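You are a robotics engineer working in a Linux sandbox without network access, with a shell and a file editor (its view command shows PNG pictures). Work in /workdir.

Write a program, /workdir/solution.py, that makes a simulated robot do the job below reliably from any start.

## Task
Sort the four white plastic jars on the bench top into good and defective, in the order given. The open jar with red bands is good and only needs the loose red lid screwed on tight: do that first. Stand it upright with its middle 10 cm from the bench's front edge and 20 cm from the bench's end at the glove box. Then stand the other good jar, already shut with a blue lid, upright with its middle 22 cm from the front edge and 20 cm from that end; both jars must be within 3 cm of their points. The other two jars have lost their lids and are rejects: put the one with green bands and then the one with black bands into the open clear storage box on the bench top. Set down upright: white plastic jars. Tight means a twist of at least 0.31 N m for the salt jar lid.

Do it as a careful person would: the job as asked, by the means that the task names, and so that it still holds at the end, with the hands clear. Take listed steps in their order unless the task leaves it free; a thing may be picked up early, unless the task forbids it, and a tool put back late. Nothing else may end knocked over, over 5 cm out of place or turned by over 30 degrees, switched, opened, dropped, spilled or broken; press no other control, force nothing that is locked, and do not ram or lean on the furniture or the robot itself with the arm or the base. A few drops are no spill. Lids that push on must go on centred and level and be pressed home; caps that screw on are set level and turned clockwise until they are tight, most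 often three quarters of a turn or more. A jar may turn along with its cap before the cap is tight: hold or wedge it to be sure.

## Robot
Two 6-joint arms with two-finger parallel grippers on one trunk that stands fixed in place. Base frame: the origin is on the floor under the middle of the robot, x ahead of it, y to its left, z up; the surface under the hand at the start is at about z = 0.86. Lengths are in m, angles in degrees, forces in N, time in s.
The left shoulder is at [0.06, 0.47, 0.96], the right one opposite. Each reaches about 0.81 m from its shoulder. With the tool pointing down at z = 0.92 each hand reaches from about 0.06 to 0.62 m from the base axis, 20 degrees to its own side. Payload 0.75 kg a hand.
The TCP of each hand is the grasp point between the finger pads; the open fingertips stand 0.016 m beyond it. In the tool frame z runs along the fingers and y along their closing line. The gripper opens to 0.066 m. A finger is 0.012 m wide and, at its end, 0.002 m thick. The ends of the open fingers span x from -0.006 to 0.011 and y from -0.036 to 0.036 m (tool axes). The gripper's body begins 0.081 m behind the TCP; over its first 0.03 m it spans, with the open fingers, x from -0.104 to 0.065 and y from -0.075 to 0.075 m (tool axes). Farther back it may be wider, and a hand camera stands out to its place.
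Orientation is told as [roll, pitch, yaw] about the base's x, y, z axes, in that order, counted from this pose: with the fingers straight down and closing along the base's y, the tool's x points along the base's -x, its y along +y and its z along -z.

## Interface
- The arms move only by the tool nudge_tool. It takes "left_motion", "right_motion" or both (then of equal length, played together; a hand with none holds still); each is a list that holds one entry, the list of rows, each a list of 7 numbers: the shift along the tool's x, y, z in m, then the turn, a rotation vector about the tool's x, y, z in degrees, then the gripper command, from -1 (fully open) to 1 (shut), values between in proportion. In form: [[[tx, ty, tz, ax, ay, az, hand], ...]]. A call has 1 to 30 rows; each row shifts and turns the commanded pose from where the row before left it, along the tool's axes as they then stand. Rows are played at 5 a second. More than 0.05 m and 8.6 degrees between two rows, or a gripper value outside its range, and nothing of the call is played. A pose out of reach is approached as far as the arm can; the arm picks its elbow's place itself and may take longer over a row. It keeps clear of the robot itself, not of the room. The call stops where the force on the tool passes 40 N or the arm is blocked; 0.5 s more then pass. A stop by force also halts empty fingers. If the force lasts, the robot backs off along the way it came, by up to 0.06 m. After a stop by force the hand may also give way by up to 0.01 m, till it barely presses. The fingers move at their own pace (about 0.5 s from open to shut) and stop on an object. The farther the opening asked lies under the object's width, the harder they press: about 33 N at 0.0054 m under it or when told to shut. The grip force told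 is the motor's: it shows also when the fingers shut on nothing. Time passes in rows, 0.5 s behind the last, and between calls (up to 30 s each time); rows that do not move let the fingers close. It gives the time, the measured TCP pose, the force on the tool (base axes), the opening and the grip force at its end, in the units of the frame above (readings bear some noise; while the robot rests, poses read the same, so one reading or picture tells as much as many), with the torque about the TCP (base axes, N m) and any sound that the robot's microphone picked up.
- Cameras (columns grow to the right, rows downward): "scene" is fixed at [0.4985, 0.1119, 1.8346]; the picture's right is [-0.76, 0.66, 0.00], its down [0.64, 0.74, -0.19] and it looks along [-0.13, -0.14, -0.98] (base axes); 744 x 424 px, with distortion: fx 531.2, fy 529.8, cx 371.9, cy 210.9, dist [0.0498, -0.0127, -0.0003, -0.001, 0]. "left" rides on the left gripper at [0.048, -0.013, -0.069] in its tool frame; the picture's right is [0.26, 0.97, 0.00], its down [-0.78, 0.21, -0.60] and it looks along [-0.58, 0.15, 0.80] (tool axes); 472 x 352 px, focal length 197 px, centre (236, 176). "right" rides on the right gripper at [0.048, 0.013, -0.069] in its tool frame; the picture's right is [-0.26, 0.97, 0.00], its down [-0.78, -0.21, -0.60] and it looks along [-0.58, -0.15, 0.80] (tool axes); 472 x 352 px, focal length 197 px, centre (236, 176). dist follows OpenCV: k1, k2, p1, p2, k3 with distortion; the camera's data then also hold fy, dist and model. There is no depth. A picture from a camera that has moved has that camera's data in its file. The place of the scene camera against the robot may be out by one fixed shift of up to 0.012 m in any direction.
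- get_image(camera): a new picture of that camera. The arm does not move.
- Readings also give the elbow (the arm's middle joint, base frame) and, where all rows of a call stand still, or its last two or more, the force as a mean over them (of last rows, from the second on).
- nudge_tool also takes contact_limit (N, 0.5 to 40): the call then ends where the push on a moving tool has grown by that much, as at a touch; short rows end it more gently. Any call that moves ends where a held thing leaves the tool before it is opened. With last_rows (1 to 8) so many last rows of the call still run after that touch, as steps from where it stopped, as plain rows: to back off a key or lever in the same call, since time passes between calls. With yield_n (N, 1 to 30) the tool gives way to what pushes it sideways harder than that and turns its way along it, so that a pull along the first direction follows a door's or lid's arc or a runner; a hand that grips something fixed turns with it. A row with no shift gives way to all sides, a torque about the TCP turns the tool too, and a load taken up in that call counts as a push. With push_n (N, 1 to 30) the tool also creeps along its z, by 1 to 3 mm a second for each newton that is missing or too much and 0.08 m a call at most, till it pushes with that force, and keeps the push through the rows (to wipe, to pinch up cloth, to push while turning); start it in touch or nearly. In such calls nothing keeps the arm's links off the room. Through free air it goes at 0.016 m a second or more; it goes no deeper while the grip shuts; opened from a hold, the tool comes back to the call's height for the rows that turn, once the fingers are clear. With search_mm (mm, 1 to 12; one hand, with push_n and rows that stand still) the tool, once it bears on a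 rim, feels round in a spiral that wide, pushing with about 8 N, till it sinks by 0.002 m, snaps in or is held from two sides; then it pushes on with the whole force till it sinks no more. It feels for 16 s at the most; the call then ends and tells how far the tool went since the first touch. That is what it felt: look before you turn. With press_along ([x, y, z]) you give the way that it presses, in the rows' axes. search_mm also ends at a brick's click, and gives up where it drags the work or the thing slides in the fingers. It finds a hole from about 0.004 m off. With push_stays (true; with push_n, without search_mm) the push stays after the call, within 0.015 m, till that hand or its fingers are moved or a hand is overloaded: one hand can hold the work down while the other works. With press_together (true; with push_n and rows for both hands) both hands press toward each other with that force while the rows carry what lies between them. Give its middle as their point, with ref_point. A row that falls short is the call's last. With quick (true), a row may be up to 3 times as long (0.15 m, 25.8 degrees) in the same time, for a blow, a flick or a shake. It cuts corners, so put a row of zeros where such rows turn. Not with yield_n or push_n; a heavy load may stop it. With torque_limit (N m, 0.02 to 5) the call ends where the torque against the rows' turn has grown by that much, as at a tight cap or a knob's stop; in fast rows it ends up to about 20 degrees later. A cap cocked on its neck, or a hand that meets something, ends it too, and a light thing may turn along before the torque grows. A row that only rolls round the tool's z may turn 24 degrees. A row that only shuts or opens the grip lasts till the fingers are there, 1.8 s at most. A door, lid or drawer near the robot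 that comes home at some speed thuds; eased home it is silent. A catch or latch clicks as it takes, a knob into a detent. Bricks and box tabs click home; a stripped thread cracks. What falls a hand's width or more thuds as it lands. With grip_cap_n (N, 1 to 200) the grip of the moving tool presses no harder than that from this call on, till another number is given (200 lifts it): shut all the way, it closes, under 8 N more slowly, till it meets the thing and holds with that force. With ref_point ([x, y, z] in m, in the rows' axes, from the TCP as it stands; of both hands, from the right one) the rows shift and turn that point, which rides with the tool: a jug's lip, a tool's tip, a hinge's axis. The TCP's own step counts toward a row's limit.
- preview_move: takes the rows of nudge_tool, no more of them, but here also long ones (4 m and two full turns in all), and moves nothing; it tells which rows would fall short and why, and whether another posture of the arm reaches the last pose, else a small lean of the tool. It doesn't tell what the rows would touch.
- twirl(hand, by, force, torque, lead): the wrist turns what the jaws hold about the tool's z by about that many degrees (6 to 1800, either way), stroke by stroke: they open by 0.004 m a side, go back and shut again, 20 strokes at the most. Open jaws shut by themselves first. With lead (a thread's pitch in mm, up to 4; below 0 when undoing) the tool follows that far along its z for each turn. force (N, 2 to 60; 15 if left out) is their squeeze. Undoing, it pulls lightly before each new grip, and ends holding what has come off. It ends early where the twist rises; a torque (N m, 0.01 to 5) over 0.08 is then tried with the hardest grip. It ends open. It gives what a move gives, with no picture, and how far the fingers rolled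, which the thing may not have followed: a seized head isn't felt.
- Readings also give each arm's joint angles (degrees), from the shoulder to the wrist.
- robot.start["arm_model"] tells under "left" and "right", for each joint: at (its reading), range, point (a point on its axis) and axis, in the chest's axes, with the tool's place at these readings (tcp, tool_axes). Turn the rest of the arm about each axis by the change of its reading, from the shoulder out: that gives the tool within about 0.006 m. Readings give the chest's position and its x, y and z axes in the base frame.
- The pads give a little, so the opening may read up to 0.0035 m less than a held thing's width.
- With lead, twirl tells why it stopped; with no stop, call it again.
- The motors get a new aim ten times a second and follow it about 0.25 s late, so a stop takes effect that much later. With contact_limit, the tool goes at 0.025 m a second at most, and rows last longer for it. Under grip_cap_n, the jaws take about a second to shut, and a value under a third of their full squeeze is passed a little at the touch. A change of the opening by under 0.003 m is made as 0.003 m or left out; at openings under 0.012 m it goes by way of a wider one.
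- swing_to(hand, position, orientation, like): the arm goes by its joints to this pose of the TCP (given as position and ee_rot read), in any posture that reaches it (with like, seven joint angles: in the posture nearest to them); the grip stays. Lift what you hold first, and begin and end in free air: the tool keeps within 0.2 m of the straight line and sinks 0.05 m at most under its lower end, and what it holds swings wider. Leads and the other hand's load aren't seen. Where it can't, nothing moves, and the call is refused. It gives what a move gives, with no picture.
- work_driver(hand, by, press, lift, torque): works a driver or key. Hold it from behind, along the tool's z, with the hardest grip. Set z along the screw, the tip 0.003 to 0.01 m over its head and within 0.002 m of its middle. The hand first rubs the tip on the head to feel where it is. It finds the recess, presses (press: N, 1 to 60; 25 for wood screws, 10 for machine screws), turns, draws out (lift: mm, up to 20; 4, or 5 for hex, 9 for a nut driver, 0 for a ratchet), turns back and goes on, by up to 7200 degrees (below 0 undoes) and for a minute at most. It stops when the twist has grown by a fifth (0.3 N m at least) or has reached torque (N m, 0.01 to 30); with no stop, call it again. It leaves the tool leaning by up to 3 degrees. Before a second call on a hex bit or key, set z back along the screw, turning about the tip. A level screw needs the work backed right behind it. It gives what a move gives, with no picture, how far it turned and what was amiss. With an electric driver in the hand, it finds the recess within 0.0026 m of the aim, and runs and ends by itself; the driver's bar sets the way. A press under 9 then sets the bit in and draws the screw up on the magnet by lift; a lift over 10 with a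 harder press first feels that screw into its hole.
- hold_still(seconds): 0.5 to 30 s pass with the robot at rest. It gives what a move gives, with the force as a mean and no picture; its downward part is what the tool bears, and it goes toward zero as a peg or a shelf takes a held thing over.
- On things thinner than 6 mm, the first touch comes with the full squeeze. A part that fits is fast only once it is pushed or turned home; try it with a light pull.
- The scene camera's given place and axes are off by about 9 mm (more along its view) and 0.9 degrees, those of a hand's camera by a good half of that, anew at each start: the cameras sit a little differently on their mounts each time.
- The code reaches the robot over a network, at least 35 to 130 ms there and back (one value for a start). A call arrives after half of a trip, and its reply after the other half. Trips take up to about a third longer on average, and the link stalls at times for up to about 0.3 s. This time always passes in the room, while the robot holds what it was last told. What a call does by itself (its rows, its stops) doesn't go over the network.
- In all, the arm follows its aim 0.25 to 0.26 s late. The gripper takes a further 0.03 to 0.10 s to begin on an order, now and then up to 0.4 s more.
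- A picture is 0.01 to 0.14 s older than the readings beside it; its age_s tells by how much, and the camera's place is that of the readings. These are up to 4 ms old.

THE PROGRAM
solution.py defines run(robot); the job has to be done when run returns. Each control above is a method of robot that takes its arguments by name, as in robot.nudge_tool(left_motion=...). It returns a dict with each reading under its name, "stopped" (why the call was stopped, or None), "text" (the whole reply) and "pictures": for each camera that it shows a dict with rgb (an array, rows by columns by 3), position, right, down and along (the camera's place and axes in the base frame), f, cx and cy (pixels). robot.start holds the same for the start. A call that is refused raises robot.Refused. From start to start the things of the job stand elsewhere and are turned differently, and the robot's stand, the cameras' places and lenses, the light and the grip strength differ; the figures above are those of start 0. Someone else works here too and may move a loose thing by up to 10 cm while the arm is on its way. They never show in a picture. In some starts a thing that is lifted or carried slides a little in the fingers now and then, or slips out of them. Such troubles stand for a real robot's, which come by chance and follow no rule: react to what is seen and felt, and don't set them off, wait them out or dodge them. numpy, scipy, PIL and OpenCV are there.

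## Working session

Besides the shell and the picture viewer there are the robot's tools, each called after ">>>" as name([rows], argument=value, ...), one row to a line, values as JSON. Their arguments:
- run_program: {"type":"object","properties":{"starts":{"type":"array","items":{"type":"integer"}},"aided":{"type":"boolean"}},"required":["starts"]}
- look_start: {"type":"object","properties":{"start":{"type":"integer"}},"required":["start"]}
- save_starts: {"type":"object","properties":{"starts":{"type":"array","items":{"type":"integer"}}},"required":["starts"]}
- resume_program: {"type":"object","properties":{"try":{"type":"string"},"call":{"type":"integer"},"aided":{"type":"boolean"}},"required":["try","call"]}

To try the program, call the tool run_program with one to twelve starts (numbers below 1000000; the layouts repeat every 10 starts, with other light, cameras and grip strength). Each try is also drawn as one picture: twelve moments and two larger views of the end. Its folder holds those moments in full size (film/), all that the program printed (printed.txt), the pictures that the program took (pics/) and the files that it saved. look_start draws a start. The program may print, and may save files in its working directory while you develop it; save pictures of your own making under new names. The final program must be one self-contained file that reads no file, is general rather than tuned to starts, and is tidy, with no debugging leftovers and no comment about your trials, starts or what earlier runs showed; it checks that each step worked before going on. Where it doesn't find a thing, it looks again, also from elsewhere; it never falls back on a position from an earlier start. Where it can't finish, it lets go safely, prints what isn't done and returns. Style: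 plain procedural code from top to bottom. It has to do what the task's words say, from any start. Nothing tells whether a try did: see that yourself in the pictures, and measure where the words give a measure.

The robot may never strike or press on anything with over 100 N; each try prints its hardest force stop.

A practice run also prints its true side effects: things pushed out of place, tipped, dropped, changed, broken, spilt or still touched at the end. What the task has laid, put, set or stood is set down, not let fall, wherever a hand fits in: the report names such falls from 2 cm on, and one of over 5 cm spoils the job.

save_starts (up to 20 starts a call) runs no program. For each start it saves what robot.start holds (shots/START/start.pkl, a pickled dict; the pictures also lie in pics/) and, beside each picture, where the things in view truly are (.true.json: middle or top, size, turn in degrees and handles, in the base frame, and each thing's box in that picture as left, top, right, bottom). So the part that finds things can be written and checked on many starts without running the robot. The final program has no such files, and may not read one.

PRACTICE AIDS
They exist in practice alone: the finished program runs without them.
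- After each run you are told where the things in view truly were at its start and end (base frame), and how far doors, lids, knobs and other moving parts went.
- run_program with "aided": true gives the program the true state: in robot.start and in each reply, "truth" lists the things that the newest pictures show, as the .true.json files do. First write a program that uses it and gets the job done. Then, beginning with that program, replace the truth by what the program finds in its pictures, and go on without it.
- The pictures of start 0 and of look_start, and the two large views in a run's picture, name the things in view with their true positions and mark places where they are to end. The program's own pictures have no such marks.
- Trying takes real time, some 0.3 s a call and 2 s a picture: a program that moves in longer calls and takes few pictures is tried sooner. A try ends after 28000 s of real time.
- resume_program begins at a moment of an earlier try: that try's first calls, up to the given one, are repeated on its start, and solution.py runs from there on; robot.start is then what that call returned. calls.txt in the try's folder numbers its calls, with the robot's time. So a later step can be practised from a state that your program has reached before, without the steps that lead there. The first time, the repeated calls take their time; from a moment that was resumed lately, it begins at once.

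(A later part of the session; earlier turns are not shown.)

```bash
cd /workdir && cat src/c_vis.py
```

```text
# ---------------------------------------------------------------- the estimate

def add_unknowns(world, name, value, spread):
    """Gives the name a fresh set of unknowns; what was measured under its earlier set stays as it is."""
    count = len(world["x"])
    world["slot"][name] = np.arange(count, count + len(value))
    world["x"] = np.r_[world["x"], value]
    world["prior"] = np.r_[world["prior"], value]
    world["spread"] = np.r_[world["spread"], spread]


def in_box(world, places, margin=0.0):
    if "box" not in world["slot"]:
        return np.zeros(np.shape(places)[:-1], bool)
    origin, axes = pose_in(world, world["slot"]["box"])
    return (np.abs((places[..., :2] - origin[:2]) @ axes[:2, :2]) < np.array(BOX[:2]) + margin).all(axis=-1)


def standing_at(world, place):
    """The foot of a thing that stands at the place (x, y), on the bench or in the box."""
    return np.r_[place[:2], BENCH_Z + BOX_FLOOR * in_box(world, place)]


def note_place(world, name, place, spread=0.01, gripped=False):
    """Notes a thing as standing upright near the place (x, y), the box with its yaw as a third number.
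    A gripped jar may lean a little."""
    if name == "box":
        add_unknowns(world, name, [place[0], place[1], BENCH_Z, 0, 0, place[2]], [spread, spread, 1e-5, 1e-5, 1e-5, 6 * spread])
    else:
        add_unknowns(world, name, np.r_[standing_at(world, place), 0, 0, 0], np.r_[spread, spread, 1e-5 + gripped * np.array([0.001, 0.03, 0.03, 0])])


def pose_in(world, slot):
    return world["x"][slot[:3]], from_vector(world["x"][slot[3:]])


def place_of(world, name):
    return world["x"][world["slot"][name][:3]]


def spot_of(world, name):
    """The thing's x, y and yaw."""
    return world["x"][world["slot"][name][[0, 1, 5]]]


def things(world):
    return [name for name in JARS + ("lid", "box") if name in world["slot"]]


def camera_pose(world, view, errors=None):
    """The view's camera in the base frame. A view with a frame is told from the TCP, with that frame as the tool's axes."""
    camera = view["camera"]
    errors = world["x"][world["slot"][camera]] if errors is None else errors
    place, axes = world["mount"][camera]
    place, axes = place + errors[..., -6:-3], from_vector(errors[..., -3:]) @ axes
    if camera == "scene":
        return place, axes
    tcp, tool = (0, view["frame"]) if "frame" in view else true_tool(world, camera, view["q"], errors)[:2]
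    return tcp + apply(tool, place), tool @ axes


def project(view, pose, points):
    """Pixels and depths of the points."""
    local = (points - pose[0]) @ pose[1]
    depth = local[..., 2]
    x, y = local[..., 0] / np.maximum(depth, 1e-3), local[..., 1] / np.maximum(depth, 1e-3)
    if view["dist"] is not None:
        k1, k2, p1, p2, k3 = view["dist"]
        r2 = np.minimum(x * x + y * y, 1.5)
        gain = 1 + r2 * (k1 + r2 * (k2 + r2 * k3))
        x, y = x * gain + 2 * p1 * x * y + p2 * (r2 + 2 * x * x), y * gain + p1 * (r2 + 2 * y * y) + 2 * p2 * x * y
    return np.stack([x, y], axis=-1) * view["focal"] + view["centre"], depth


def linearise(world, view, edges):
    """Pixels of the edges' model points, the unknowns that they hang on, and their slopes by those unknowns
    and by a small shift and turn of the camera."""
    own = world["slot"][view["camera"]]
    places, frames = camera_pose(world, view, world["x"][own] + 1e-5 * np.eye(len(own) + 1, len(own), -1))
    chain = np.c_[places[1:] - places[0], to_vector(frames[1:] @ frames[0].T)].T / 1e-5
    pose = places[0], frames[0]
    unknowns = np.concatenate([own] + [edge["slot"] for edge in edges])
    pixels, by_unknown, by_camera = [], [], []
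    for number, edge in enumerate(edges):
        origin, axes = pose_in(world, edge["slot"])
        arms = edge["points"] @ axes.T
        local = (origin + arms - pose[0]) @ pose[1]
        across = pose[1].T[:2] - (local[:, :2] / local[:, 2:])[..., None] * pose[1][:, 2]
        by_point = across * view["focal"][:, None] / local[:, 2, None, None]
        camera = -np.concatenate([by_point, np.cross((origin + arms - pose[0])[:, None], by_point)], axis=2)
        slope = np.zeros((len(arms), 2, len(unknowns)))
        slope[..., :len(own)] = camera @ chain
        first = len(own) + 6 * number
        slope[..., first:first + 6] = np.concatenate([by_point, np.cross(arms[:, None], by_point)], axis=2)
        pixels.append(project(view, pose, origin + arms)[0])
        by_unknown.append(slope)
        by_camera.append(camera)
    return np.concatenate(pixels), unknowns, np.concatenate(by_unknown), np.concatenate(by_camera)


def evidence(world, view, edges, tolerance=0.6):
    """What the edges measured in one view say about the unknowns, as a matrix and vector of normal equations."""
    matrix, vector = np.zeros((len(world["x"]),) * 2), np.zeros(len(world["x"]))
    if not edges:
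        return matrix, vector
    pixels, unknowns, slope, by_camera = linearise(world, view, edges)
    normals, found, trust = (np.concatenate([edge[key] for edge in edges]) for key in ("normals", "found", "trust"))
    miss = ((found - pixels) * normals).sum(axis=1)
    rows = (normals[..., None] * np.concatenate([slope, by_camera], axis=2)).sum(axis=1)
    weight = trust / (1 + (miss / tolerance) ** 2)
    full, side = rows.T @ (rows * weight[:, None]), rows.T @ (weight * miss)
    wobble = np.r_[[3e-4] * 3, [1e-3] * 3] * (0.3 if "frame" in view or view["camera"] == "scene" else 1)
    share = full[:-6, -6:] @ np.linalg.inv(full[-6:, -6:] + np.diag(wobble ** -2))
    np.add.at(matrix, np.ix_(unknowns, unknowns), full[:-6, :-6] - share @ full[-6:, :-6])
    np.add.at(vector, unknowns, side[:-6] - share @ side[-6:])
    return matrix, vector


def knowledge(world):
    """The normal equations of the priors and of all views taken in so far."""
    matrix, vector = np.diag(world["spread"] ** -2), (world["prior"] - world["x"]) / world["spread"] ** 2
    for view, edges in world["seen"]:
        more = evidence(world, view, edges)
        matrix, vector = matrix + more[0], vector + more[1]
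    return matrix, vector


# ---------------------------------------------------------------- outlines in pictures

def make_view(world, camera, picture):
    """A picture with its camera's data and the colour channels that the things stand out in."""
    rgb = np.asarray(picture["rgb"], np.float32)
    red, green, blue = rgb[..., 0], rgb[..., 1], rgb[..., 2]
    total = red + green + blue + 30
    white = np.log(total)
    groove = cv2.morphologyEx(white, cv2.MORPH_BLACKHAT, np.ones((5, 5) if camera == "scene" else (9, 9)))
    colour = (rgb.max(axis=2) - rgb.min(axis=2)) / total
    cool = 6 * (blue - (red + green) / 2) / total
    view = {"camera": camera, "dist": picture.get("dist"), "size": np.array(white.shape[::-1]),
            "focal": np.array([picture["f"], picture.get("fy", picture["f"])]),
            "centre": np.array([picture["cx"], picture["cy"]]) - 0.5,
            "channels": {"white": white, "collar": white, "dark": -np.log(np.minimum(total, 360) + 45), "bench": cool, "box": 0.6 * white - 1.2 * cool,
                         "red": np.maximum(red - np.maximum(green, blue), 0) / 80, "blue": np.maximum(blue - red, 0) / 80,
                         "green": np.maximum(green - np.maximum(red, blue), 0) / 30,
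                         "black": 2 * groove * np.clip(1.5 - 12 * colour, 0, 1)},
            "hidden": np.pad(np.zeros(np.array(white.shape) - 8, np.uint8), 4, constant_values=1)}
    if camera != "scene":
        place, axes = world["mount"][camera]
        tool = Rotation.from_matrix(np.c_[picture["right"], picture["down"], picture["along"]]).as_matrix() @ axes.T
        view["q"] = joints_near(picture["position"] - tool @ place - world["shoulder"][camera], tool, world["q"][camera])
        view["opening"] = world["opening"][camera]
    hide_robot(world, view)
    mark_pale(world, view)
    return view


def cover(mask, pixels):
    cv2.fillConvexPoly(mask, cv2.convexHull(np.clip(pixels, -2000, 2000).astype(np.int32)), 1)


def mark_pale(world, view):
    """Marks where a white jar may be darker than what lies behind it: in front of the box, and of what is beyond the bench."""
    pose = camera_pose(world, view)
    pixels = np.stack(np.meshgrid(*map(np.arange, view["size"])), axis=-1)
    rays = ((pixels - view["centre"]) / view["focal"]) @ pose[1].T[:2] + pose[1][:, 2]
    view["pale"] = (-rays[..., 2] < 0.3 * length(rays[..., :2])).astype(np.uint8)
    if "box" in world["slot"]:
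        origin, axes = pose_in(world, world["slot"]["box"])
        pixels, depths = project(view, pose, origin + solids(world, "box")[0][0] @ axes.T)
        if (depths > 0.01).sum() > 2:
            cover(view["pale"], pixels[depths > 0.01])


def fingertips(opening):
    return FINGERTIPS + np.array([1, -1])[:, None, None] * np.array([0, opening / 2, 0])


def hide_robot(world, view):
    """Marks the pixels that the arms and the camera's own fingers cover."""
    pose = camera_pose(world, view)
    for hand in HANDS:
        centres, radii = arm_spheres(world, hand, world["q"][hand], world["opening"][hand])
        if hand == view["camera"]:
            centres, radii = centres[FINGER_ROOTS], radii[FINGER_ROOTS]
        pixels, depths = project(view, pose, centres)
        for pixel, depth, radius in zip(pixels, depths, radii):
            if depth > 0.03 and length(pixel - view["centre"]) < 600:
                cv2.circle(view["hidden"], tuple(int(v) for v in pixel), int(view["focal"][0] * radius / depth) + 2, 1, -1)
    if view["camera"] != "scene":
        mount = camera_pose(world, dict(view, frame=np.eye(3)))
        for tip in fingertips(view["opening"]):
            a, b, c, d = project(view, mount, tip)[0]
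            corners = np.array([b + 900 * (a - b) / length(a - b), b, c, c + 900 * (d - c) / length(d - c)]).astype(np.int32)
            cv2.fillPoly(view["hidden"], [corners], 1)
            cv2.polylines(view["hidden"], [corners], False, 1, 7)


def sample(image, pixels):
    return map_coordinates(image, [pixels[..., 1], pixels[..., 0]], order=1, mode="nearest")


def pixel_index(view, pixels):
    columns, rows = (np.clip(pixels[..., k] + 0.5, 0, view["size"][k] - 1).astype(np.int32) for k in (0, 1))
    return rows * int(view["size"][0]) + columns


def in_sight(view, pixels):
    return view["hidden"].take(pixel_index(view, pixels)) == 0


def lathe(profile, count, lift=0.0):
    angles = np.arange(count) * 2 * np.pi / count
    return np.concatenate([np.c_[r * np.cos(angles), r * np.sin(angles), np.full(count, z + lift)] for r, z in profile])


def solids(world, name, count=72):
    """A thing as convex parts: their corner points and the channel that shows their outline."""
    if name == "box":
        corner = lathe([(0.012, 0)], count // 3)
        rim = corner + np.sign(corner + 1e-9) * [BOX[0] - 0.012, BOX[1] - 0.012, 0]
        return [(np.r_[rim * 0.985, rim + BOX[2] * UP], "box")]
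    if name == "lid":
        return [(lathe(LID, count), "red")]
    if name in world["lids"]:
        return [(lathe(BODY, count), "white"), (lathe(LID, count, world["lids"][name]), "red" if name == "salt" else name)]
    return [(lathe(BODY, count), "white"), (lathe(NECK, count), "white"), (lathe(COLLAR, count), None)]


def outward(pixels, middle):
    along = np.gradient(pixels, axis=0)
    normals = np.c_[along[:, 1], -along[:, 0]] / (length(along)[:, None] + 1e-9)
    return normals * np.sign(((pixels - middle) * normals).sum())


def finger_edges(world, view):
    pose, edges = camera_pose(world, view), []
    for tip in fingertips(view["opening"]):
        for start, end, share in zip(tip, tip[1:], (np.linspace(0, 0.9, 16), np.linspace(0.25, 0.75, 6), np.linspace(0.1, 1, 16))):
            points = start + share[:, None] * (end - start)
            pixels = project(view, pose, points)[0]
            edges.append({"name": "fingers", "slot": world["slot"]["fingers"], "channel": "dark", "points": points, "depth": 1.0,
                          "pixels": pixels, "normals": outward(pixels, project(view, pose, tip.mean(axis=0))[0])})
    return edges


def collar_edges(view, pose, origin, axes):
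    """The upper and the lower edge of the near half of an open jar's dark collar, if it is wide enough to show them."""
    toward = (pose[0] - origin) @ axes
    ways = turn(2, np.arctan2(toward[1], toward[0]) + np.linspace(-70, 70, 20) * DEG)[..., 0]
    points = np.array([NECK[0][0] * ways + COLLAR[1][1] * UP, COLLAR[0][0] * ways + COLLAR[0][1] * UP])
    pixels = project(view, pose, origin + points @ axes.T)[0]
    if length(pixels[1, 10] - pixels[0, 10]) < 2.4:
        return []
    middle = project(view, pose, origin + 0.09 * axes[:, 2])[0]
    return [{"channel": "collar", "points": points[k], "pixels": pixels[k], "normals": sign * outward(pixels[k], middle)}
            for k, sign in enumerate((1, -1))]


def outlines(world, view, names):
    """Points along the things' visible edges, as the estimate expects them in this view."""
    if names == ["fingers"]:
        return finger_edges(world, view)
    pose, parts, collars = camera_pose(world, view), [], []
    pivot = view.get("pivot", 0) * UP
    for name in (names if "frame" in view else things(world)):
        slot = world["slot"]["held" if "frame" in view else name]
        origin, axes = pose_in(world, slot)
        origin = origin - axes @ pivot
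        for corners, channel in solids(world, name):
            pixels, depths = project(view, pose, origin + corners @ axes.T)
            if depths.min() < 0.02:
                continue
            loop = cv2.convexHull(pixels.astype(np.float32), returnPoints=False)[:, 0]
            loop = np.r_[loop, loop[0]]
            way = np.r_[0, np.cumsum(length(np.diff(pixels[loop], axis=0)))]
            stops = np.linspace(0, way[-1], int(np.clip(way[-1] / 2.5, 12, 140)), endpoint=False)
            points = np.stack([np.interp(stops, way, corners[loop, k]) for k in range(3)], axis=1)
            pixels = project(view, pose, origin + points @ axes.T)[0]
            parts.append({"name": name, "slot": slot, "channel": channel, "points": points, "pixels": pixels,
                          "normals": outward(pixels, pixels.mean(axis=0)), "depth": depths.mean()})
            if channel is None:
                collars += [dict(parts[-1], **edge) for edge in collar_edges(view, pose, origin, axes)]
    edges = []
    for part in parts + collars:
        if part["name"] not in names or part["channel"] is None:
            continue
        keep = in_sight(view, part["pixels"])
        on_top = part["channel"] in ("collar", "red", "blue")
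        if on_top and part["name"] in world["lids"]:
            keep &= part["points"][:, 2] > world["lids"][part["name"]] + 0.0003
        for other in parts:
            if other["name"] == part["name"]:
                hides = other is not part and not on_top
            elif other["name"] == "box" and part["channel"] == "collar":
                hides = False
            else:
                hides = other["depth"] < part["depth"] or not (on_top or other["name"] in ("box", "lid"))
            if hides:
                keep &= ((part["pixels"][:, None] - other["pixels"]) * other["normals"]).sum(axis=2).max(axis=1) > 1.5
        if keep.any():
            edges.append(dict(part, points=part["points"][keep] - pivot, pixels=part["pixels"][keep], normals=part["normals"][keep]))
    return edges


def either_way(view, channel, pixels, drop):
    """Before a pale background, a white outline may also be a step up."""
    if channel != "white":
        return drop
    return np.maximum(drop, -0.7 * drop, where=view["pale"].take(pixel_index(view, pixels)) > 0, out=drop)


def measure(view, edges, reach):
    """Looks across each outline point, up to reach pixels either way, for the step from thing to background."""
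    steps = np.arange(-reach - 1, reach + 1.01, 0.5)
    middles = (steps[:-3] + steps[3:]) / 2
    for edge in edges:
        lines = edge["pixels"][:, None] + edge["normals"][:, None] * steps[:, None]
        sideways = (edge["normals"][:, ::-1] * [-1, 1])[:, None]
        values = sum(sample(view["channels"][edge["channel"]], lines + k * sideways) for k in (-1, 0, 1)) / 3
        drop = either_way(view, edge["channel"], edge["pixels"][:, None], values[:, :-3] - values[:, 3:])
        best = np.clip((drop * np.exp(-0.35 * (middles / reach) ** 2)).argmax(axis=1), 1, len(middles) - 2)
        before, peak, after = (drop[np.arange(len(best)), best + k] for k in (-1, 0, 1))
        offset = middles[best] + 0.5 * np.clip(0.5 * (before - after) / np.minimum(before - 2 * peak + after, -1e-6), -1, 1)
        edge["found"] = edge["pixels"] + edge["normals"] * offset[:, None]
        edge["trust"] = np.clip(peak / 0.15, 0, 1) * (0.3 if edge["name"] == "box" else 1)
        slack = 1.5 if edge["name"] == "box" else np.clip(0.0006 * view["focal"][0] / edge["depth"], 0.9, 1.5)
        edge["good"] = (np.abs(offset) < slack) & (peak > 0.06)
    return edges


def contrast(view, channel, pixels, normals, blur):
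    """How clearly the channel falls outward at the pixels, from -0.5 to 1."""
    if (channel, blur) not in view["channels"]:
        smooth = cv2.GaussianBlur(view["channels"][channel], (0, 0), blur)
        view["channels"][channel, blur] = [np.pad(slope[1:-1, 1:-1], 1) * blur for slope in np.gradient(smooth)]
    down, right = (slope.take(pixel_index(view, pixels)) for slope in view["channels"][channel, blur])
    return np.clip(either_way(view, channel, pixels, (right * normals[..., 0] + down * normals[..., 1]) / -0.08), -0.5, 1)


def rough_fit(world, view, names, covariance):
    """Tries many draws from the estimate's uncertainty and moves the estimate to the one that suits the view best."""
    edges = outlines(world, view, names)
    if not edges:
        return
    pixels, unknowns, slope, _ = linearise(world, view, edges)
    root = np.linalg.cholesky(covariance)
    shifts = slope.reshape(-1, len(unknowns)) @ root[unknowns]
    basis, sizes, ways = np.linalg.svd(shifts / np.sqrt(len(pixels)), full_matrices=False)
    loose = sizes > 0.7
    if not loose.any():
        return
    shifts = (basis[:, loose] * sizes[loose] * np.sqrt(len(pixels))).T
    ends = np.cumsum([0] + [len(edge["points"]) for edge in edges])
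    random = np.random.default_rng(0)
    best = np.zeros((1, loose.sum()))
    for width, blur in ((None, 4), (6, 4), (3, 2), (1.5, 2)):
        scatter = 1.3 if width is None else np.minimum(width / sizes[loose], 0.8)
        draws = np.r_[best, best[random.integers(len(best), size=2500)] + scatter * random.normal(size=(2500, loose.sum()))]
        moved = pixels + (draws @ shifts).reshape(len(draws), -1, 2)
        score = sum(contrast(view, edge["channel"], moved[:, a:b], edge["normals"], blur).sum(axis=1) * (3 if edge["channel"] == "collar" else 1)
                    for edge, a, b in zip(edges, ends, ends[1:])) / len(pixels) - 0.004 * (draws ** 2).sum(axis=1)
        best = draws[np.argsort(-score)[:12]]
    world["x"] = world["x"] + root @ ways[loose].T @ best[0]


def shares_found(edges):
    """For each thing that is enough in sight, the share of its outline, or of its collar, that was found."""
    shares = {}
    for name, collar in {(edge["name"], edge["channel"] == "collar") for edge in edges}:
        good = np.concatenate([edge["good"] for edge in edges if edge["name"] == name and (edge["channel"] == "collar") == collar])
        if len(good) >= 20:
            shares[name] = max(shares.get(name, 0), good.mean() ** (1 + collar))
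    return shares


def take_in(world, view, names, least=0.5):
    """Fits the named things to the view and returns the shares of them that were found.
    The edges of those with more than the least share stay in the estimate."""
    matrix, vector = knowledge(world)
    start = world["x"].copy()
    shares, trusted = {}, list(names)
    for _ in range(2):
        rough_fit(world, view, trusted, np.linalg.inv(matrix))
        for reach in (6, 4, 3, 2, 2):
            edges = measure(view, outlines(world, view, trusted), reach)
            for _ in range(2):
                more = evidence(world, view, edges, reach / 3)
                world["x"] = world["x"] + np.linalg.solve(matrix + more[0], vector + more[1] - matrix @ (world["x"] - start))
        edges = measure(view, outlines(world, view, trusted), 2)
        shares.update(shares_found(edges))
        fitting = [name for name in trusted if shares.get(name, 0) > least]
        if fitting and not any(name in shares and name not in fitting for name in trusted):
            bare = {key: value for key, value in view.items() if key not in ("channels", "hidden", "pale")}
            world["seen"].append((bare, [edge for edge in edges if edge["name"] in fitting]))
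            return shares
        world["x"], trusted = start.copy(), fitting
        if not trusted:
            break
    return shares


# ---------------------------------------------------------------- searching for things

def likeness(world, view, name, places):
    """For an array of places (x, y, yaw): how well the thing would fit the view there, and how much of it is in sight."""
    pose = camera_pose(world, view)
    origins = np.c_[places[:, :2], BENCH_Z + BOX_FLOOR * (name != "box") * in_box(world, places)][:, None]
    parts = solids(world, name, 18)
    corners = np.concatenate([points for points, channel in parts if channel == parts[0][1]])
    pixels, depths = project(view, pose, origins + corners @ np.swapaxes(turn(2, places[:, 2]), 1, 2))
    ways = lathe([(1, 0)], 20)[:, :2]
    hull = np.take_along_axis(pixels, (pixels @ ways.T).argmax(axis=1)[..., None], axis=1)
    sides = np.roll(hull, -1, axis=1) - hull
    weights = length(sides)[..., None]
    normals = (sides[..., ::-1] * [1, -1] / (weights + 1e-9))[:, :, None]
    count = 8 if name == "box" else 2
    points = hull[:, :, None] + sides[:, :, None] * ((np.arange(count) + 0.5) / count)[:, None]
    weights = weights * in_sight(view, points) / (weights.sum(axis=1, keepdims=True) * count + 1e-9)
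    weights = weights * (depths.min(axis=1) > 0.03)[:, None, None]
    blur = (1.5 if view["camera"] == "scene" else 2) * (2 if name == "box" else 1)
    score = (contrast(view, parts[0][1], points, normals, blur) * weights).sum(axis=(1, 2))
    sight = weights.sum(axis=(1, 2))
    if name != "box":
        channel = "red" if name in ("salt", "lid") else name
        ring = (0.015, 0.016) if name == "lid" else (0.015, 0.096) if name in world["lids"] else (0.0245, 0.077)
        marks = project(view, pose, origins + lathe([ring], 16))[0]
        tint = np.clip(sample(cv2.dilate(view["channels"][channel], np.ones((3, 3))), marks) / 0.5, 0, 1) * in_sight(view, marks)
        tint = np.sort(tint, axis=1)[:, 5 if ring[0] > 0.02 else 0:].mean(axis=1)
        score = np.sqrt(np.maximum(score, 0) * tint) * (depths.min(axis=1) > 0.03)
    return score, sight


def suitability(world, views, name, places):
    score, sight = np.sum([likeness(world, view, name, places) for view in views], axis=0)
    return score / np.maximum(sight, 0.35 * len(views) + 0.45)


def from_corner(world, places):
    """The places counted from the bench's corner: away from the front edge, and toward the glove box."""
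    return (places[..., :2] - world["corner"][:2]) @ turn(2, world["corner"][2])[:2, :2]


def to_base(world, offsets):
    return world["corner"][:2] + np.asarray(offsets) @ turn(2, world["corner"][2])[:2, :2].T


def search(world, views, name, near=None):
    """The place (x, y, yaw) within the arms' reach where the thing suits the views best, and its score."""
    step = 0.016 if name == "box" else 0.006
    yaws = np.arange(0, np.pi, 10 * DEG) if name == "box" else [0.0]
    places = np.stack(np.meshgrid(np.arange(0.2, 0.8, step), np.arange(-0.65, 0.6, step), yaws), axis=-1).reshape(-1, 3)
    keep = np.min([length(places[:, :2] - world["shoulder"][hand][:2]) for hand in HANDS], axis=0) < 0.83
    if world["corner"] is not None:
        depth, across = from_corner(world, places).T
        keep &= (depth > 0.01) & (depth < 0.5) & (across < 0)
    if near is not None:
        keep &= length(places[:, :2] - near[:2]) < 0.13
    places = places[keep]
    inner = np.array([(x, y, 0) for x in (-0.05, 0, 0.05) for y in (-0.1, -0.05, 0, 0.05, 0.1)] if name == "box" else [(0, 0, 0)])
    inner = np.c_[places[:, :2], np.full(len(places), BENCH_Z + 0.01)][:, None] + inner @ np.swapaxes(turn(2, places[:, 2]), 1, 2)
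    places = places[room_gaps(world, inner, 0.012, [name] + world["boxed"] * (name == "box")).min(axis=1) > 0]
    for step in (step, step / 3, step / 9):
        score = np.concatenate([suitability(world, views, name, some) for some in np.array_split(places, len(places) // 4000 + 1)])
        best = places[np.argsort(-score)[:12]]
        around = np.stack(np.meshgrid(*[np.linspace(-0.5, 0.5, 5) * step] * 2, np.linspace(-5, 5, 5) * step if name == "box" else [0.0]), axis=-1)
        places = (best[:, None] + around.reshape(-1, 3)).reshape(-1, 3)
    return best[0], score.max()


def edge_score(world, views, points, inward):
    """For arrays of lines on the bench top: how clearly bench lies on their inward side and floor on the other."""
    score = sight = 0
    for view in views:
        pose = camera_pose(world, view)
        lines = points - 0.02 * UP * (((points - pose[0]) * inward).sum(axis=-1, keepdims=True) > 0)
        (inner, depths), (outer, _) = project(view, pose, lines + 0.004 * inward), project(view, pose, lines - 0.004 * inward)
        seen = in_sight(view, inner) & in_sight(view, outer) & (depths > 0.05)
        tint = cv2.GaussianBlur(view["channels"]["bench"], (0, 0), 0.8)
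        score = score + (np.clip((sample(tint, inner) - sample(tint, outer)) / 0.2, -1, 1) * seen).sum(axis=-1)
        sight = sight + seen.sum(axis=-1)
    return score / np.maximum(sight, 0.5 * points.shape[-2])


def find_corner(world, views):
    """The bench's corner at the glove box as (x, y, yaw), and the score of the less clear of its two edges."""
    fronts, yaws = (grid.ravel() for grid in np.meshgrid(np.arange(0.15, 0.55, 0.002), np.arange(-10, 10.1, 0.5) * DEG))
    frames = turn(2, yaws)
    origins = np.c_[fronts, np.zeros(len(fronts)), np.full(len(fronts), BENCH_Z)]
    lines = origins[:, None] + np.linspace(-0.6, 0.4, 80)[:, None] * frames[:, None, :, 1]
    front_score = edge_score(world, views, lines, frames[:, None, :, 0])
    origin, frame = origins[front_score.argmax()], frames[front_score.argmax()]
    corners = origin + np.arange(0.1, 0.85, 0.002)[:, None] * frame[:, 1]
    end_score = edge_score(world, views, corners[:, None] + np.linspace(0.01, 0.28, 60)[:, None] * frame[:, 0], -frame[:, 1])
    return np.r_[corners[end_score.argmax(), :2], yaws[front_score.argmax()]], min(front_score.max(), end_score.max())
```

```bash
cd /workdir && cat src/g_survey.py src/h_plan.py src/i_handle.py
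```

```text
# ---------------------------------------------------------------- the survey

def viewpoints(world, hand, target, again):
    """Joint vectors high over the bench's front from which the hand's camera sees the target,
    and the left one the bench's end. When looking again they face other ways."""
    side = np.sign(world["shoulder"][hand][1])
    for reach, waist, height, tilt, aside in ((0.38, 58, 0.29, 0, 15), (0.45, 48, 0.21, -5, -20),
                                              (0.50, 68, 0.22, 18, 20), (0.35, 40, 0.25, 12, -5)):
        tcp = np.r_[world["shoulder"][hand][:2] + reach * turn(2, -side * waist * DEG)[:2, 0], BENCH_Z + height]
        heading = np.arctan2(target[1] - tcp[1], target[0] + 0.05 - tcp[0]) + side * (-20 - aside if again else aside) * DEG
        choices = true_joints(world, hand, tcp, aim((tilt + np.arange(0, 30, 5)) * DEG, heading), 1)
        yield from choices[clearance(world, hand, choices) > 0.04][:1]
    if hand == "left":
        for place, heading in (((0.24, 0.28, 0.3), 40), ((0.30, 0.36, 0.27), 15))[:1 + again]:
            yield true_joints(world, hand, np.array(place) + BENCH_Z * UP, aim(0, heading * DEG), 1)


def discover(world, views, name, least):
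    """Searches the views for the thing, and notes its place if it stands out with at least that score."""
    place, score = search(world, views, name)
    if score > least:
        note_place(world, name, place, 0.005 if len(views) > 2 else 0.015)
    return score > least


def survey(world, names, again=False):
    """Looks over the bench with all three cameras for the named things and the bench's corner."""
    for hand in HANDS:
        park(world, hand)
    for name in names:
        world["slot"].pop(name, None)
    bright = [name for name in ("lid", "blue", "salt", "green") if name in names]
    views = [look(world, "scene")]
    for name in bright:
        discover(world, views, name, 0.72)
    take_in(world, views[0], things(world))
    middle = np.mean([place_of(world, name) for name in things(world)] or [(0.45, 0, 0)], axis=0)
    sightings = []
    for hand in HANDS:
        for q in viewpoints(world, hand, middle, again):
            travel(world, hand, q)
            views.append(look(world, hand))
            if hand not in world["fingers seen"] and take_in(world, dict(views[-1], frame=np.eye(3)), ["fingers"])["fingers"] > 0.5:
                world["fingers seen"].append(hand)
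                hide_robot(world, views[-1])
            for name in bright if len(things(world)) < 2 else ():
                if name not in things(world):
                    discover(world, views[-1:], name, 0.8)
            sightings.append(take_in(world, views[-1], things(world)))
        park(world, hand)
    if world["corner"] is None:
        corner, score = find_corner(world, views)
        world["corner"] = corner if score > 0.3 else None
    for name in names:
        if sum(shares.get(name, 0) > 0.6 for shares in sightings) < 2:
            world["slot"].pop(name, None)
            if discover(world, views, name, 0.4):
                if sum(take_in(world, view, [name]).get(name, 0) > 0.6 for view in views[::-1]) < 2:
                    del world["slot"][name]
    missing = [name for name in names if name not in things(world)]
    if (missing or world["corner"] is None) and not again:
        survey(world, missing, True)


def see_held(world, view):
    """Checks how the held thing sits in the fingers, if the view is that hand's, and marks the pixels that it covers.
    A measured seat is given up only for one that fits clearly better."""
    held = world["held"]
    if view["camera"] == held["hand"]:
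        name, before = held["name"], world["slot"]["held"]
        close = dict(view, frame=held["frame"], pivot=held["height"])
        still = shares_found(measure(close, outlines(world, close, [name]), 2)).get(name, 0) * held["measured"]
        if still < 0.75:
            add_unknowns(world, "held", np.r_[world["x"][before[:3]] - 0.002 * UP, 0, 0, 0], [0.002, 0.0007, 0.004, DEG, 1.8 * DEG, 1e-5])
            least = max(0.7, still + 0.2)
            if take_in(world, close, [name], least).get(name, 0) > least:
                held["measured"] = True
            else:
                world["slot"]["held"] = before
    foot, axes = held_pose(world)
    corners = np.concatenate([points for points, _ in solids(world, held["name"], 24)])
    cover(view["hidden"], project(view, camera_pose(world, view), foot + 1.05 * corners @ axes.T)[0])


def move_contents(world, old):
    """Moves the places of the jars in the box along with it, from its old spot."""
    new = spot_of(world, "box")
    swing = turn(2, wrap(2 * (new[2] - old[2])) / 2)[:2, :2]
    for name in world["boxed"]:
        note_place(world, name, new[:2] + swing @ (place_of(world, name)[:2] - old[:2]))


def follow_up(world, views, name):
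    """Looks around the old place of a thing that does not fit the first view. Returns whether its place is clear after all."""
    old, before = spot_of(world, name), world["slot"][name]
    place, score = search(world, views, name, old)
    stayed = suitability(world, views, name, old[None])[0]
    moved = length(place[:2] - old[:2]) > 0.015 and score > stayed + 0.2
    for view in views if score > 0.55 else ():
        if moved or view["camera"] != "scene":
            note_place(world, name, place, 0.006)
            if take_in(world, view, [name], 0.7).get(name, 0) > 0.7:
                if name == "box":
                    move_contents(world, old)
                return view is views[0]
    world["slot"][name] = before
    return not moved and max(stayed, suitability(world, views[:1], name, old[None])[0]) > 0.6


def inspect(world, camera, wanted=None):
    """Takes a picture, brings the estimate up to date and follows things that have been moved.
    The wanted thing is measured afresh; returns whether it was seen."""
    views = [look(world, camera)]
    if wanted:
        note_place(world, wanted, spot_of(world, wanted), 0.003, gripped=not world["held"] and max(world["grip"].values()) > 0)
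    shares = take_in(world, views[0], things(world))
    seen = shares.get(wanted, 0) > 0.5
    for name in things(world):
        if name not in world["boxed"] and shares.get(name, name != wanted) <= 0.5:
            if camera != "scene" and len(views) == 1:
                views.append(look(world, "scene"))
            seen |= follow_up(world, views, name) and name == wanted
    if wanted in world["boxed"] and not seen:
        place, score = search(world, views[:1], wanted, spot_of(world, wanted))
        seen = score > 0.55 and length(place[:2] - place_of(world, wanted)[:2]) < 0.025
    return seen


# ---------------------------------------------------------------- planning grips and ways

GRIP_POINT = np.array([0.003, 0.0, 0.006])
LID_GRIP, BODY_GRIP, NECK_GRIP = 0.0135, 0.054, 0.087
HOVER = 0.07
TILTS, BENDS, HEADINGS = np.array([0, 15, 30, 45, 60, 72, 82]) * DEG, np.array([1, -1]), np.arange(-180, 180, 10) * DEG


def grip_height(world, name):
    """Jars are taken by the neck or the lid, but by the body while the lid lies loose on them."""
    return LID_GRIP if name == "lid" else BODY_GRIP if world["lids"].get(name) == LID_LOOSE else NECK_GRIP


def grip_joints(world, hand, point, tilt, heading, bend, back=0.0):
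    """The joint vectors that have the point between the fingers, or that far ahead of them."""
    axes = aim(tilt, heading)
    return true_joints(world, hand, point - axes @ (GRIP_POINT + back * UP), axes, bend)


def strain(world, hand, q, skip, margin=1.0, other=None):
    """A cost for coming close to things, to a straight elbow or to a straight wrist; infinite within the margin."""
    gap = clearance(world, hand, q, skip, home(other_hand(hand)) if other is None else other)
    elbow, wrist = q[..., 2], np.abs(q[..., 4])
    cost = np.maximum(0.03 - gap, 0) * 60 + np.maximum(62 * DEG - elbow, 0) * 5 + np.maximum(40 * DEG - wrist, 0) * 2
    allowed = (gap > 0.012 * margin) & (wrist > 15 * DEG * margin) & (elbow > (20 + 20 * margin) * DEG)
    return np.where(allowed, cost + 0.1 * np.abs(q[..., 3]) + 0.05 * np.abs(q[..., 5]), np.inf)


def grip_costs(world, hand, name, foot, margin=1.0):
    """The cost of gripping the thing at this place, for each tilt, bend of the wrist and heading."""
    tilt, bend, heading = np.meshgrid(TILTS, BENDS, HEADINGS, indexing="ij")
    point = foot + grip_height(world, name) * UP
    q = np.array([grip_joints(world, hand, point + lift * UP, tilt, heading, bend, back)
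                  for lift, back in ((0, 0), (0, HOVER / 2), (0, HOVER), (0.125 if in_box(world, foot) else 0.03, 0))])
    skip = (name, "salt") if foot[2] > BENCH_Z + 0.05 else (name,)
    return strain(world, hand, q, skip, margin).max(axis=0) + (1.5 if name == "lid" else 0.4) * tilt + 2 * (tilt > 75 * DEG)


def route(world, name, start, end):
    """Points for the foot of a carried thing: low over the bare bench, higher where flat things may lie,
    and round jars where that is shorter than over them. Also the share of the way at each point."""
    span = length((end - start)[:2])
    shares = np.linspace(0, 1, int(span / 0.012) + 2)
    aside = np.cross(UP, end - start) / (span + 1e-6)
    routes = []
    for swerve in (0, 0.03, -0.03, 0.06, -0.06, 0.1, -0.1, 0.14, -0.14):
        points = start + shares[:, None] * (end - start) + np.sin(np.pi * shares)[:, None] * swerve * aside
        points[:, 2] = BENCH_Z
        depth = from_corner(world, points)[:, 0]
        blocked = (room_gaps(world, points + 0.008 * UP, 0.03, (name,)) < 0.012) | in_box(world, points)
        lift = np.where(blocked, BOX[2] + 0.02, np.where(depth > 0.24, 0.045, 0.022))
        points[:, 2] += (lift - 2 * length(points[:, None] - points)).max(axis=1)
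        steps = length(np.diff(points[:, :2], axis=0))
        routes.append((steps @ (1 + 20 * lift[1:] + 10 * (depth[1:] < 0.035)), points))
    points = min(routes, key=lambda entry: entry[0])[1]
    rise, fall = (np.linspace(a, b, int(length(b - a) / 0.012) + 2) for a, b in ((start, points[0]), (points[-1], end)))
    return np.r_[rise[:-1], points, fall[1:]], np.r_[np.zeros(len(rise) - 1), shares, np.ones(len(fall) - 1)]


def plan_carry(world, hand, name, start, pick_costs, targets, margin=1.0):
    """The cheapest way to carry the thing from the start to one of the targets, or None."""
    plans = []
    swings = wrap(HEADINGS - HEADINGS[:, None])
    for target in targets if np.isfinite(pick_costs).any() else ():
        costs = pick_costs[..., None] + grip_costs(world, hand, name, target, margin)[..., None, :] + 0.2 * np.abs(swings)
        feet, shares = route(world, name, start, target)
        for index in np.argsort(costs, axis=None)[:min(200, np.isfinite(costs).sum())]:
            t, b, first, last = grip = np.unravel_index(index, costs.shape)
            if plans and costs[grip] > min(plan["cost"] for plan in plans):
                break
            headings = HEADINGS[first] + shares * swings[first, last]
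            path = grip_joints(world, hand, feet + grip_height(world, name) * UP, TILTS[t], headings, BENDS[b])
            worst = strain(world, hand, path[shares < 1], (name,), margin).max()
            if np.isfinite(worst) and np.abs(np.diff(path, axis=0)).max() < 25 * DEG:
                plans.append({"cost": costs[grip] + worst, "hand": hand, "pick": (t, b, first), "put": (t, b, last),
                              "target": target, "path": path[:np.argmax(shares == 1) + 1]})
                if len(plans) % 3 == 0:
                    break
    return min(plans, key=lambda plan: plan["cost"], default=None)


def plan_move(world, name, start, targets, margin=1.0):
    plans = [plan_carry(world, hand, name, start, grip_costs(world, hand, name, start, margin), targets, margin) for hand in HANDS]
    return min(filter(None, plans), key=lambda plan: plan["cost"], default=None)


def free_spots(world, name, near, room=0.045):
    """Places on the bare front of the bench with that much room around the thing, the nearest to near first."""
    offsets = np.stack(np.meshgrid(np.arange(0.06, 0.23, 0.02), np.arange(-0.8, -0.1, 0.02)), axis=-1).reshape(-1, 2)
    spots = np.c_[to_base(world, offsets), np.full(len(offsets), BENCH_Z)]
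    spots = spots[(room_gaps(world, spots + 0.008 * UP, 0.03, (name,)) > room) & ~in_box(world, spots)]
    return spots[np.argsort(length(spots[:, :2] - near[:2]))]


def plan_next_move(world, name, targets):
    """A move to one of the targets, or else to a free spot from which a second move gets there.
    The margins are cut only where nothing else works."""
    if not targets:
        raise Trouble(f"there is no room for {TITLES[name]} where it is to go")
    start = place_of(world, name)
    spots = free_spots(world, name, (start + np.mean(targets, axis=0) + [0.6, 0, 0]) / 4)
    for margin, some_spots in ((1.0, spots[:90:6]), (1.0, spots[90::12]), (0.75, spots[::9]), (0.55, spots[::9])):
        best = plan_move(world, name, start, targets, margin)
        if best is not None and best["cost"] < 3.5:
            return best
        choices = [(best["cost"], best)] if best else []
        for spot in some_spots:
            first = plan_move(world, name, start, [spot], margin)
            second = first and plan_move(world, name, spot, targets)
            if second:
                choices.append((max(first["cost"], second["cost"]) + 1, dict(first, halfway=True)))
                if len(choices) > 3:
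                    break
        if choices:
            return min(choices, key=lambda choice: choice[0])[1]
    raise Trouble(f"no way to move {TITLES[name]}")


def targets_for(world, name, goal):
    """Where the thing's foot may go. The goal is "mouth" for the salt jar's, "box", or a place on the bench."""
    if not isinstance(goal, str):
        return [goal] if room_gaps(world, goal + 0.008 * UP, 0.03, (name,)) > 0.004 else []
    if goal == "mouth":
        return [place_of(world, "salt") + LID_LOOSE * UP]
    origin, axes = pose_in(world, world["slot"]["box"])
    others = [place_of(world, other) for other in JARS if other != name and other in things(world) and in_box(world, place_of(world, other))]
    spots = [origin + axes @ (x, y, BOX_FLOOR) for y in (-0.075, -0.045, 0.045, 0.075) + (-0.015, 0.015) * bool(others) for x in (-0.015, 0, 0.015)]
    return [spot for spot in spots if all(length(spot - other) > 0.08 for other in others)]


# ---------------------------------------------------------------- picking up and putting down

def move_to(world, hand, tcp, axes, within, tries=8):
    stopped = slide(world, hand, tcp, axes, 0.012) or settle(world, hand, within, tries) or relax(world, hand)
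    if stopped:
        raise Trouble(f"the {hand} hand was stopped: {stopped}")


def reach_for(world, hand, name, offset, tilt, heading, bend, stages=(HOVER, 0.04, 0.0)):
    """Brings the open fingers round the point at that offset from the thing's foot, looking at the thing before each stage."""
    planned, axes = place_of(world, name), aim(tilt, heading)
    travel(world, hand, grip_joints(world, hand, planned + offset, tilt, heading, bend, stages[0]))
    for back in stages[1:]:
        if not inspect(world, hand, name):
            raise Lost(name)
        if length(place_of(world, name) - planned) > 0.012:
            raise Trouble(f"{TITLES[name]} has been moved")
        foot, lean = pose_in(world, world["slot"][name])
        move_to(world, hand, foot + lean @ offset - axes @ (GRIP_POINT + back * UP), axes, 0.0012)


def back_off(world, hand):
    """Opens the hand and draws it back along its fingers, as far as the arm allows."""
    set_grip(world, hand, FULL_OPENING)
    tcp, axes = tool_now(world, hand)
    for back in (HOVER, 0.05, 0.03):
        if np.isfinite(line(world, hand, tcp - back * axes[:, 2], axes)).all():
            slide(world, hand, tcp - back * axes[:, 2] + 0.003 * UP, axes)
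            return


def pick_up(world, name, hand, grip):
    tilt, bend, heading = TILTS[grip[0]], BENDS[grip[1]], HEADINGS[grip[2]]
    park(world, other_hand(hand))
    reach_for(world, hand, name, grip_height(world, name) * UP, tilt, heading, bend)
    set_grip(world, hand, 0)
    if not 0.038 < world["opening"][hand] < 0.063:
        raise Trouble(f"the fingers did not close on {TITLES[name]}")
    tcp, axes = tool_now(world, hand)
    frame = aim(tilt, 0) @ aim(tilt, heading).T @ axes
    height = grip_height(world, name)
    point = frame @ axes.T @ (place_of(world, name) + height * UP - tcp)
    add_unknowns(world, "held", [point[0], 0, point[2], 0, 0, 0], [1e-3] * 6)
    del world["slot"][name]
    world["held"] = {"name": name, "hand": hand, "frame": frame, "grip": grip, "height": height, "measured": False}
    hold_at(world, held_pose(world)[0] + 0.022 * UP, 0.003)


def in_hand(world):
    """The held thing's foot and axes, counted from the TCP in axes that were level when it was gripped."""
    point, lean = pose_in(world, world["slot"]["held"])
    return point - world["held"]["height"] * lean[:, 2], lean


def held_pose(world):
    """The held thing's foot and axes in the base frame."""
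    tcp, axes = tool_now(world, world["held"]["hand"])
    foot, lean = in_hand(world)
    level = axes @ world["held"]["frame"].T
    return tcp + level @ foot, level @ lean


def hold_at(world, target, within, tries=8):
    """Moves the held thing straight to where it is upright with its foot at the target."""
    foot, lean = in_hand(world)
    level = turn(2, HEADINGS[world["held"]["grip"][2]]) @ lean.T
    move_to(world, world["held"]["hand"], target - level @ foot, level @ world["held"]["frame"], within, tries)


def carry(world, goal):
    """Carries the held thing to over its goal, and on if the goal has been moved meanwhile. Returns the target for its foot."""
    name, hand = world["held"]["name"], world["held"]["hand"]
    for leg in range(4):
        inspect(world, "scene")
        wanted = "salt" if leg and isinstance(goal, str) and goal == "mouth" else None
        if not inspect(world, hand, wanted) and wanted:
            raise Lost(wanted)
        foot, targets = held_pose(world)[0], targets_for(world, name, goal)
        below = [target for target in targets if length((target - foot)[:2]) < 0.014]
        if leg and below:
            return min(below, key=lambda target: length(target - foot))
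        costs = np.full((len(TILTS), len(BENDS), len(HEADINGS)), np.inf)
        costs[world["held"]["grip"]] = 0
        plan = plan_carry(world, hand, name, foot, costs, targets, 0.4)
        if plan is None:
            break
        stopped = follow(world, hand, plan["path"][1:])
        if stopped:
            raise Trouble(f"the {hand} hand was stopped: {stopped}")
        world["held"]["grip"] = plan["put"]
        hold_at(world, np.r_[plan["target"][:2], held_pose(world)[0][2]], 0.004)
    raise Trouble(f"no way to carry {TITLES[name]}")


def sink(world, target, short):
    """Lowers the held thing to the target without forcing it. Returns whether its foot ends less than short over it."""
    hold_at(world, target, short, tries=0)
    return held_pose(world)[0][2] < target[2] + short


def seat_lid(world, mouth, attempt):
    """Lowers the held lid over the jar's neck. Where it meets the rim, it is lifted and tried a little aside,
    along a spiral that widens with each attempt. Returns whether it is on."""
    for k in range(7):
        aside = 0.00025 * (3 + attempt) * np.sqrt(k) * turn(2, 2.4 * k + attempt)[:, 0]
        hold_at(world, mouth + aside + 0.0135 * UP, 0.0007)
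        if sink(world, mouth + aside + 0.005 * UP, 0.0035) and sink(world, mouth + aside - 0.001 * UP, 0.005):
            return True
        hold_at(world, mouth + aside + 0.016 * UP, 0.003, tries=0)
    hold_at(world, mouth + 0.04 * UP, 0.003)
    return False


def stand_down(world, target):
    """Lowers the held thing until it stands at the target."""
    hold_at(world, target + 0.016 * UP, 0.002)
    inspect(world, world["held"]["hand"])
    hold_at(world, target + 0.005 * UP, 0.003, tries=2)
    return sink(world, target - 0.002 * UP, 0.018)


def put_down(world, goal):
    """Sets the held thing down at its goal, lets go, and looks whether it stands there."""
    name, hand = world["held"]["name"], world["held"]["hand"]
    for attempt in range(5):
        target = carry(world, goal)
        capping = target[2] > BENCH_Z + 0.05
        if seat_lid(world, target, attempt) if capping else stand_down(world, target):
            break
    else:
        raise Trouble(f"{TITLES[name]} does not go all the way down")
    foot = held_pose(world)[0]
    world["held"] = None
    if capping:
        name, world["lids"]["salt"], world["screwed"] = "salt", LID_LOOSE, 0.0
    note_place(world, name, foot)
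    if in_box(world, foot):
        world["boxed"].append(name)
    back_off(world, hand)
    if not inspect(world, hand, name) and not (name in world["boxed"] and look_into_box(world, hand, name)):
        raise Lost(name)


def look_into_box(world, hand, name):
    """Looks at a jar in the box from up to three other sides. Returns whether it was seen standing there."""
    tilt, heading = (grid.ravel() for grid in np.meshgrid(TILTS[:3], HEADINGS[::3]))
    choices = grip_joints(world, hand, place_of(world, name) + 0.17 * UP, tilt, heading, 1)
    costs = strain(world, hand, choices, ())
    for k in np.argsort(costs)[:min(3, np.isfinite(costs).sum())]:
        travel(world, hand, choices[k])
        if inspect(world, hand, name):
            return True
    return False


def bring(world, name, goal):
    """Takes the thing to its goal, by way of a free spot if no hand reaches both places."""
    for _ in range(3):
        plan = plan_next_move(world, name, targets_for(world, name, goal))
        pick_up(world, name, plan["hand"], plan["pick"])
        put_down(world, plan["target"] if "halfway" in plan else goal)
        if "halfway" not in plan:
            return
    raise Trouble(f"no way to move {TITLES[name]}")
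```

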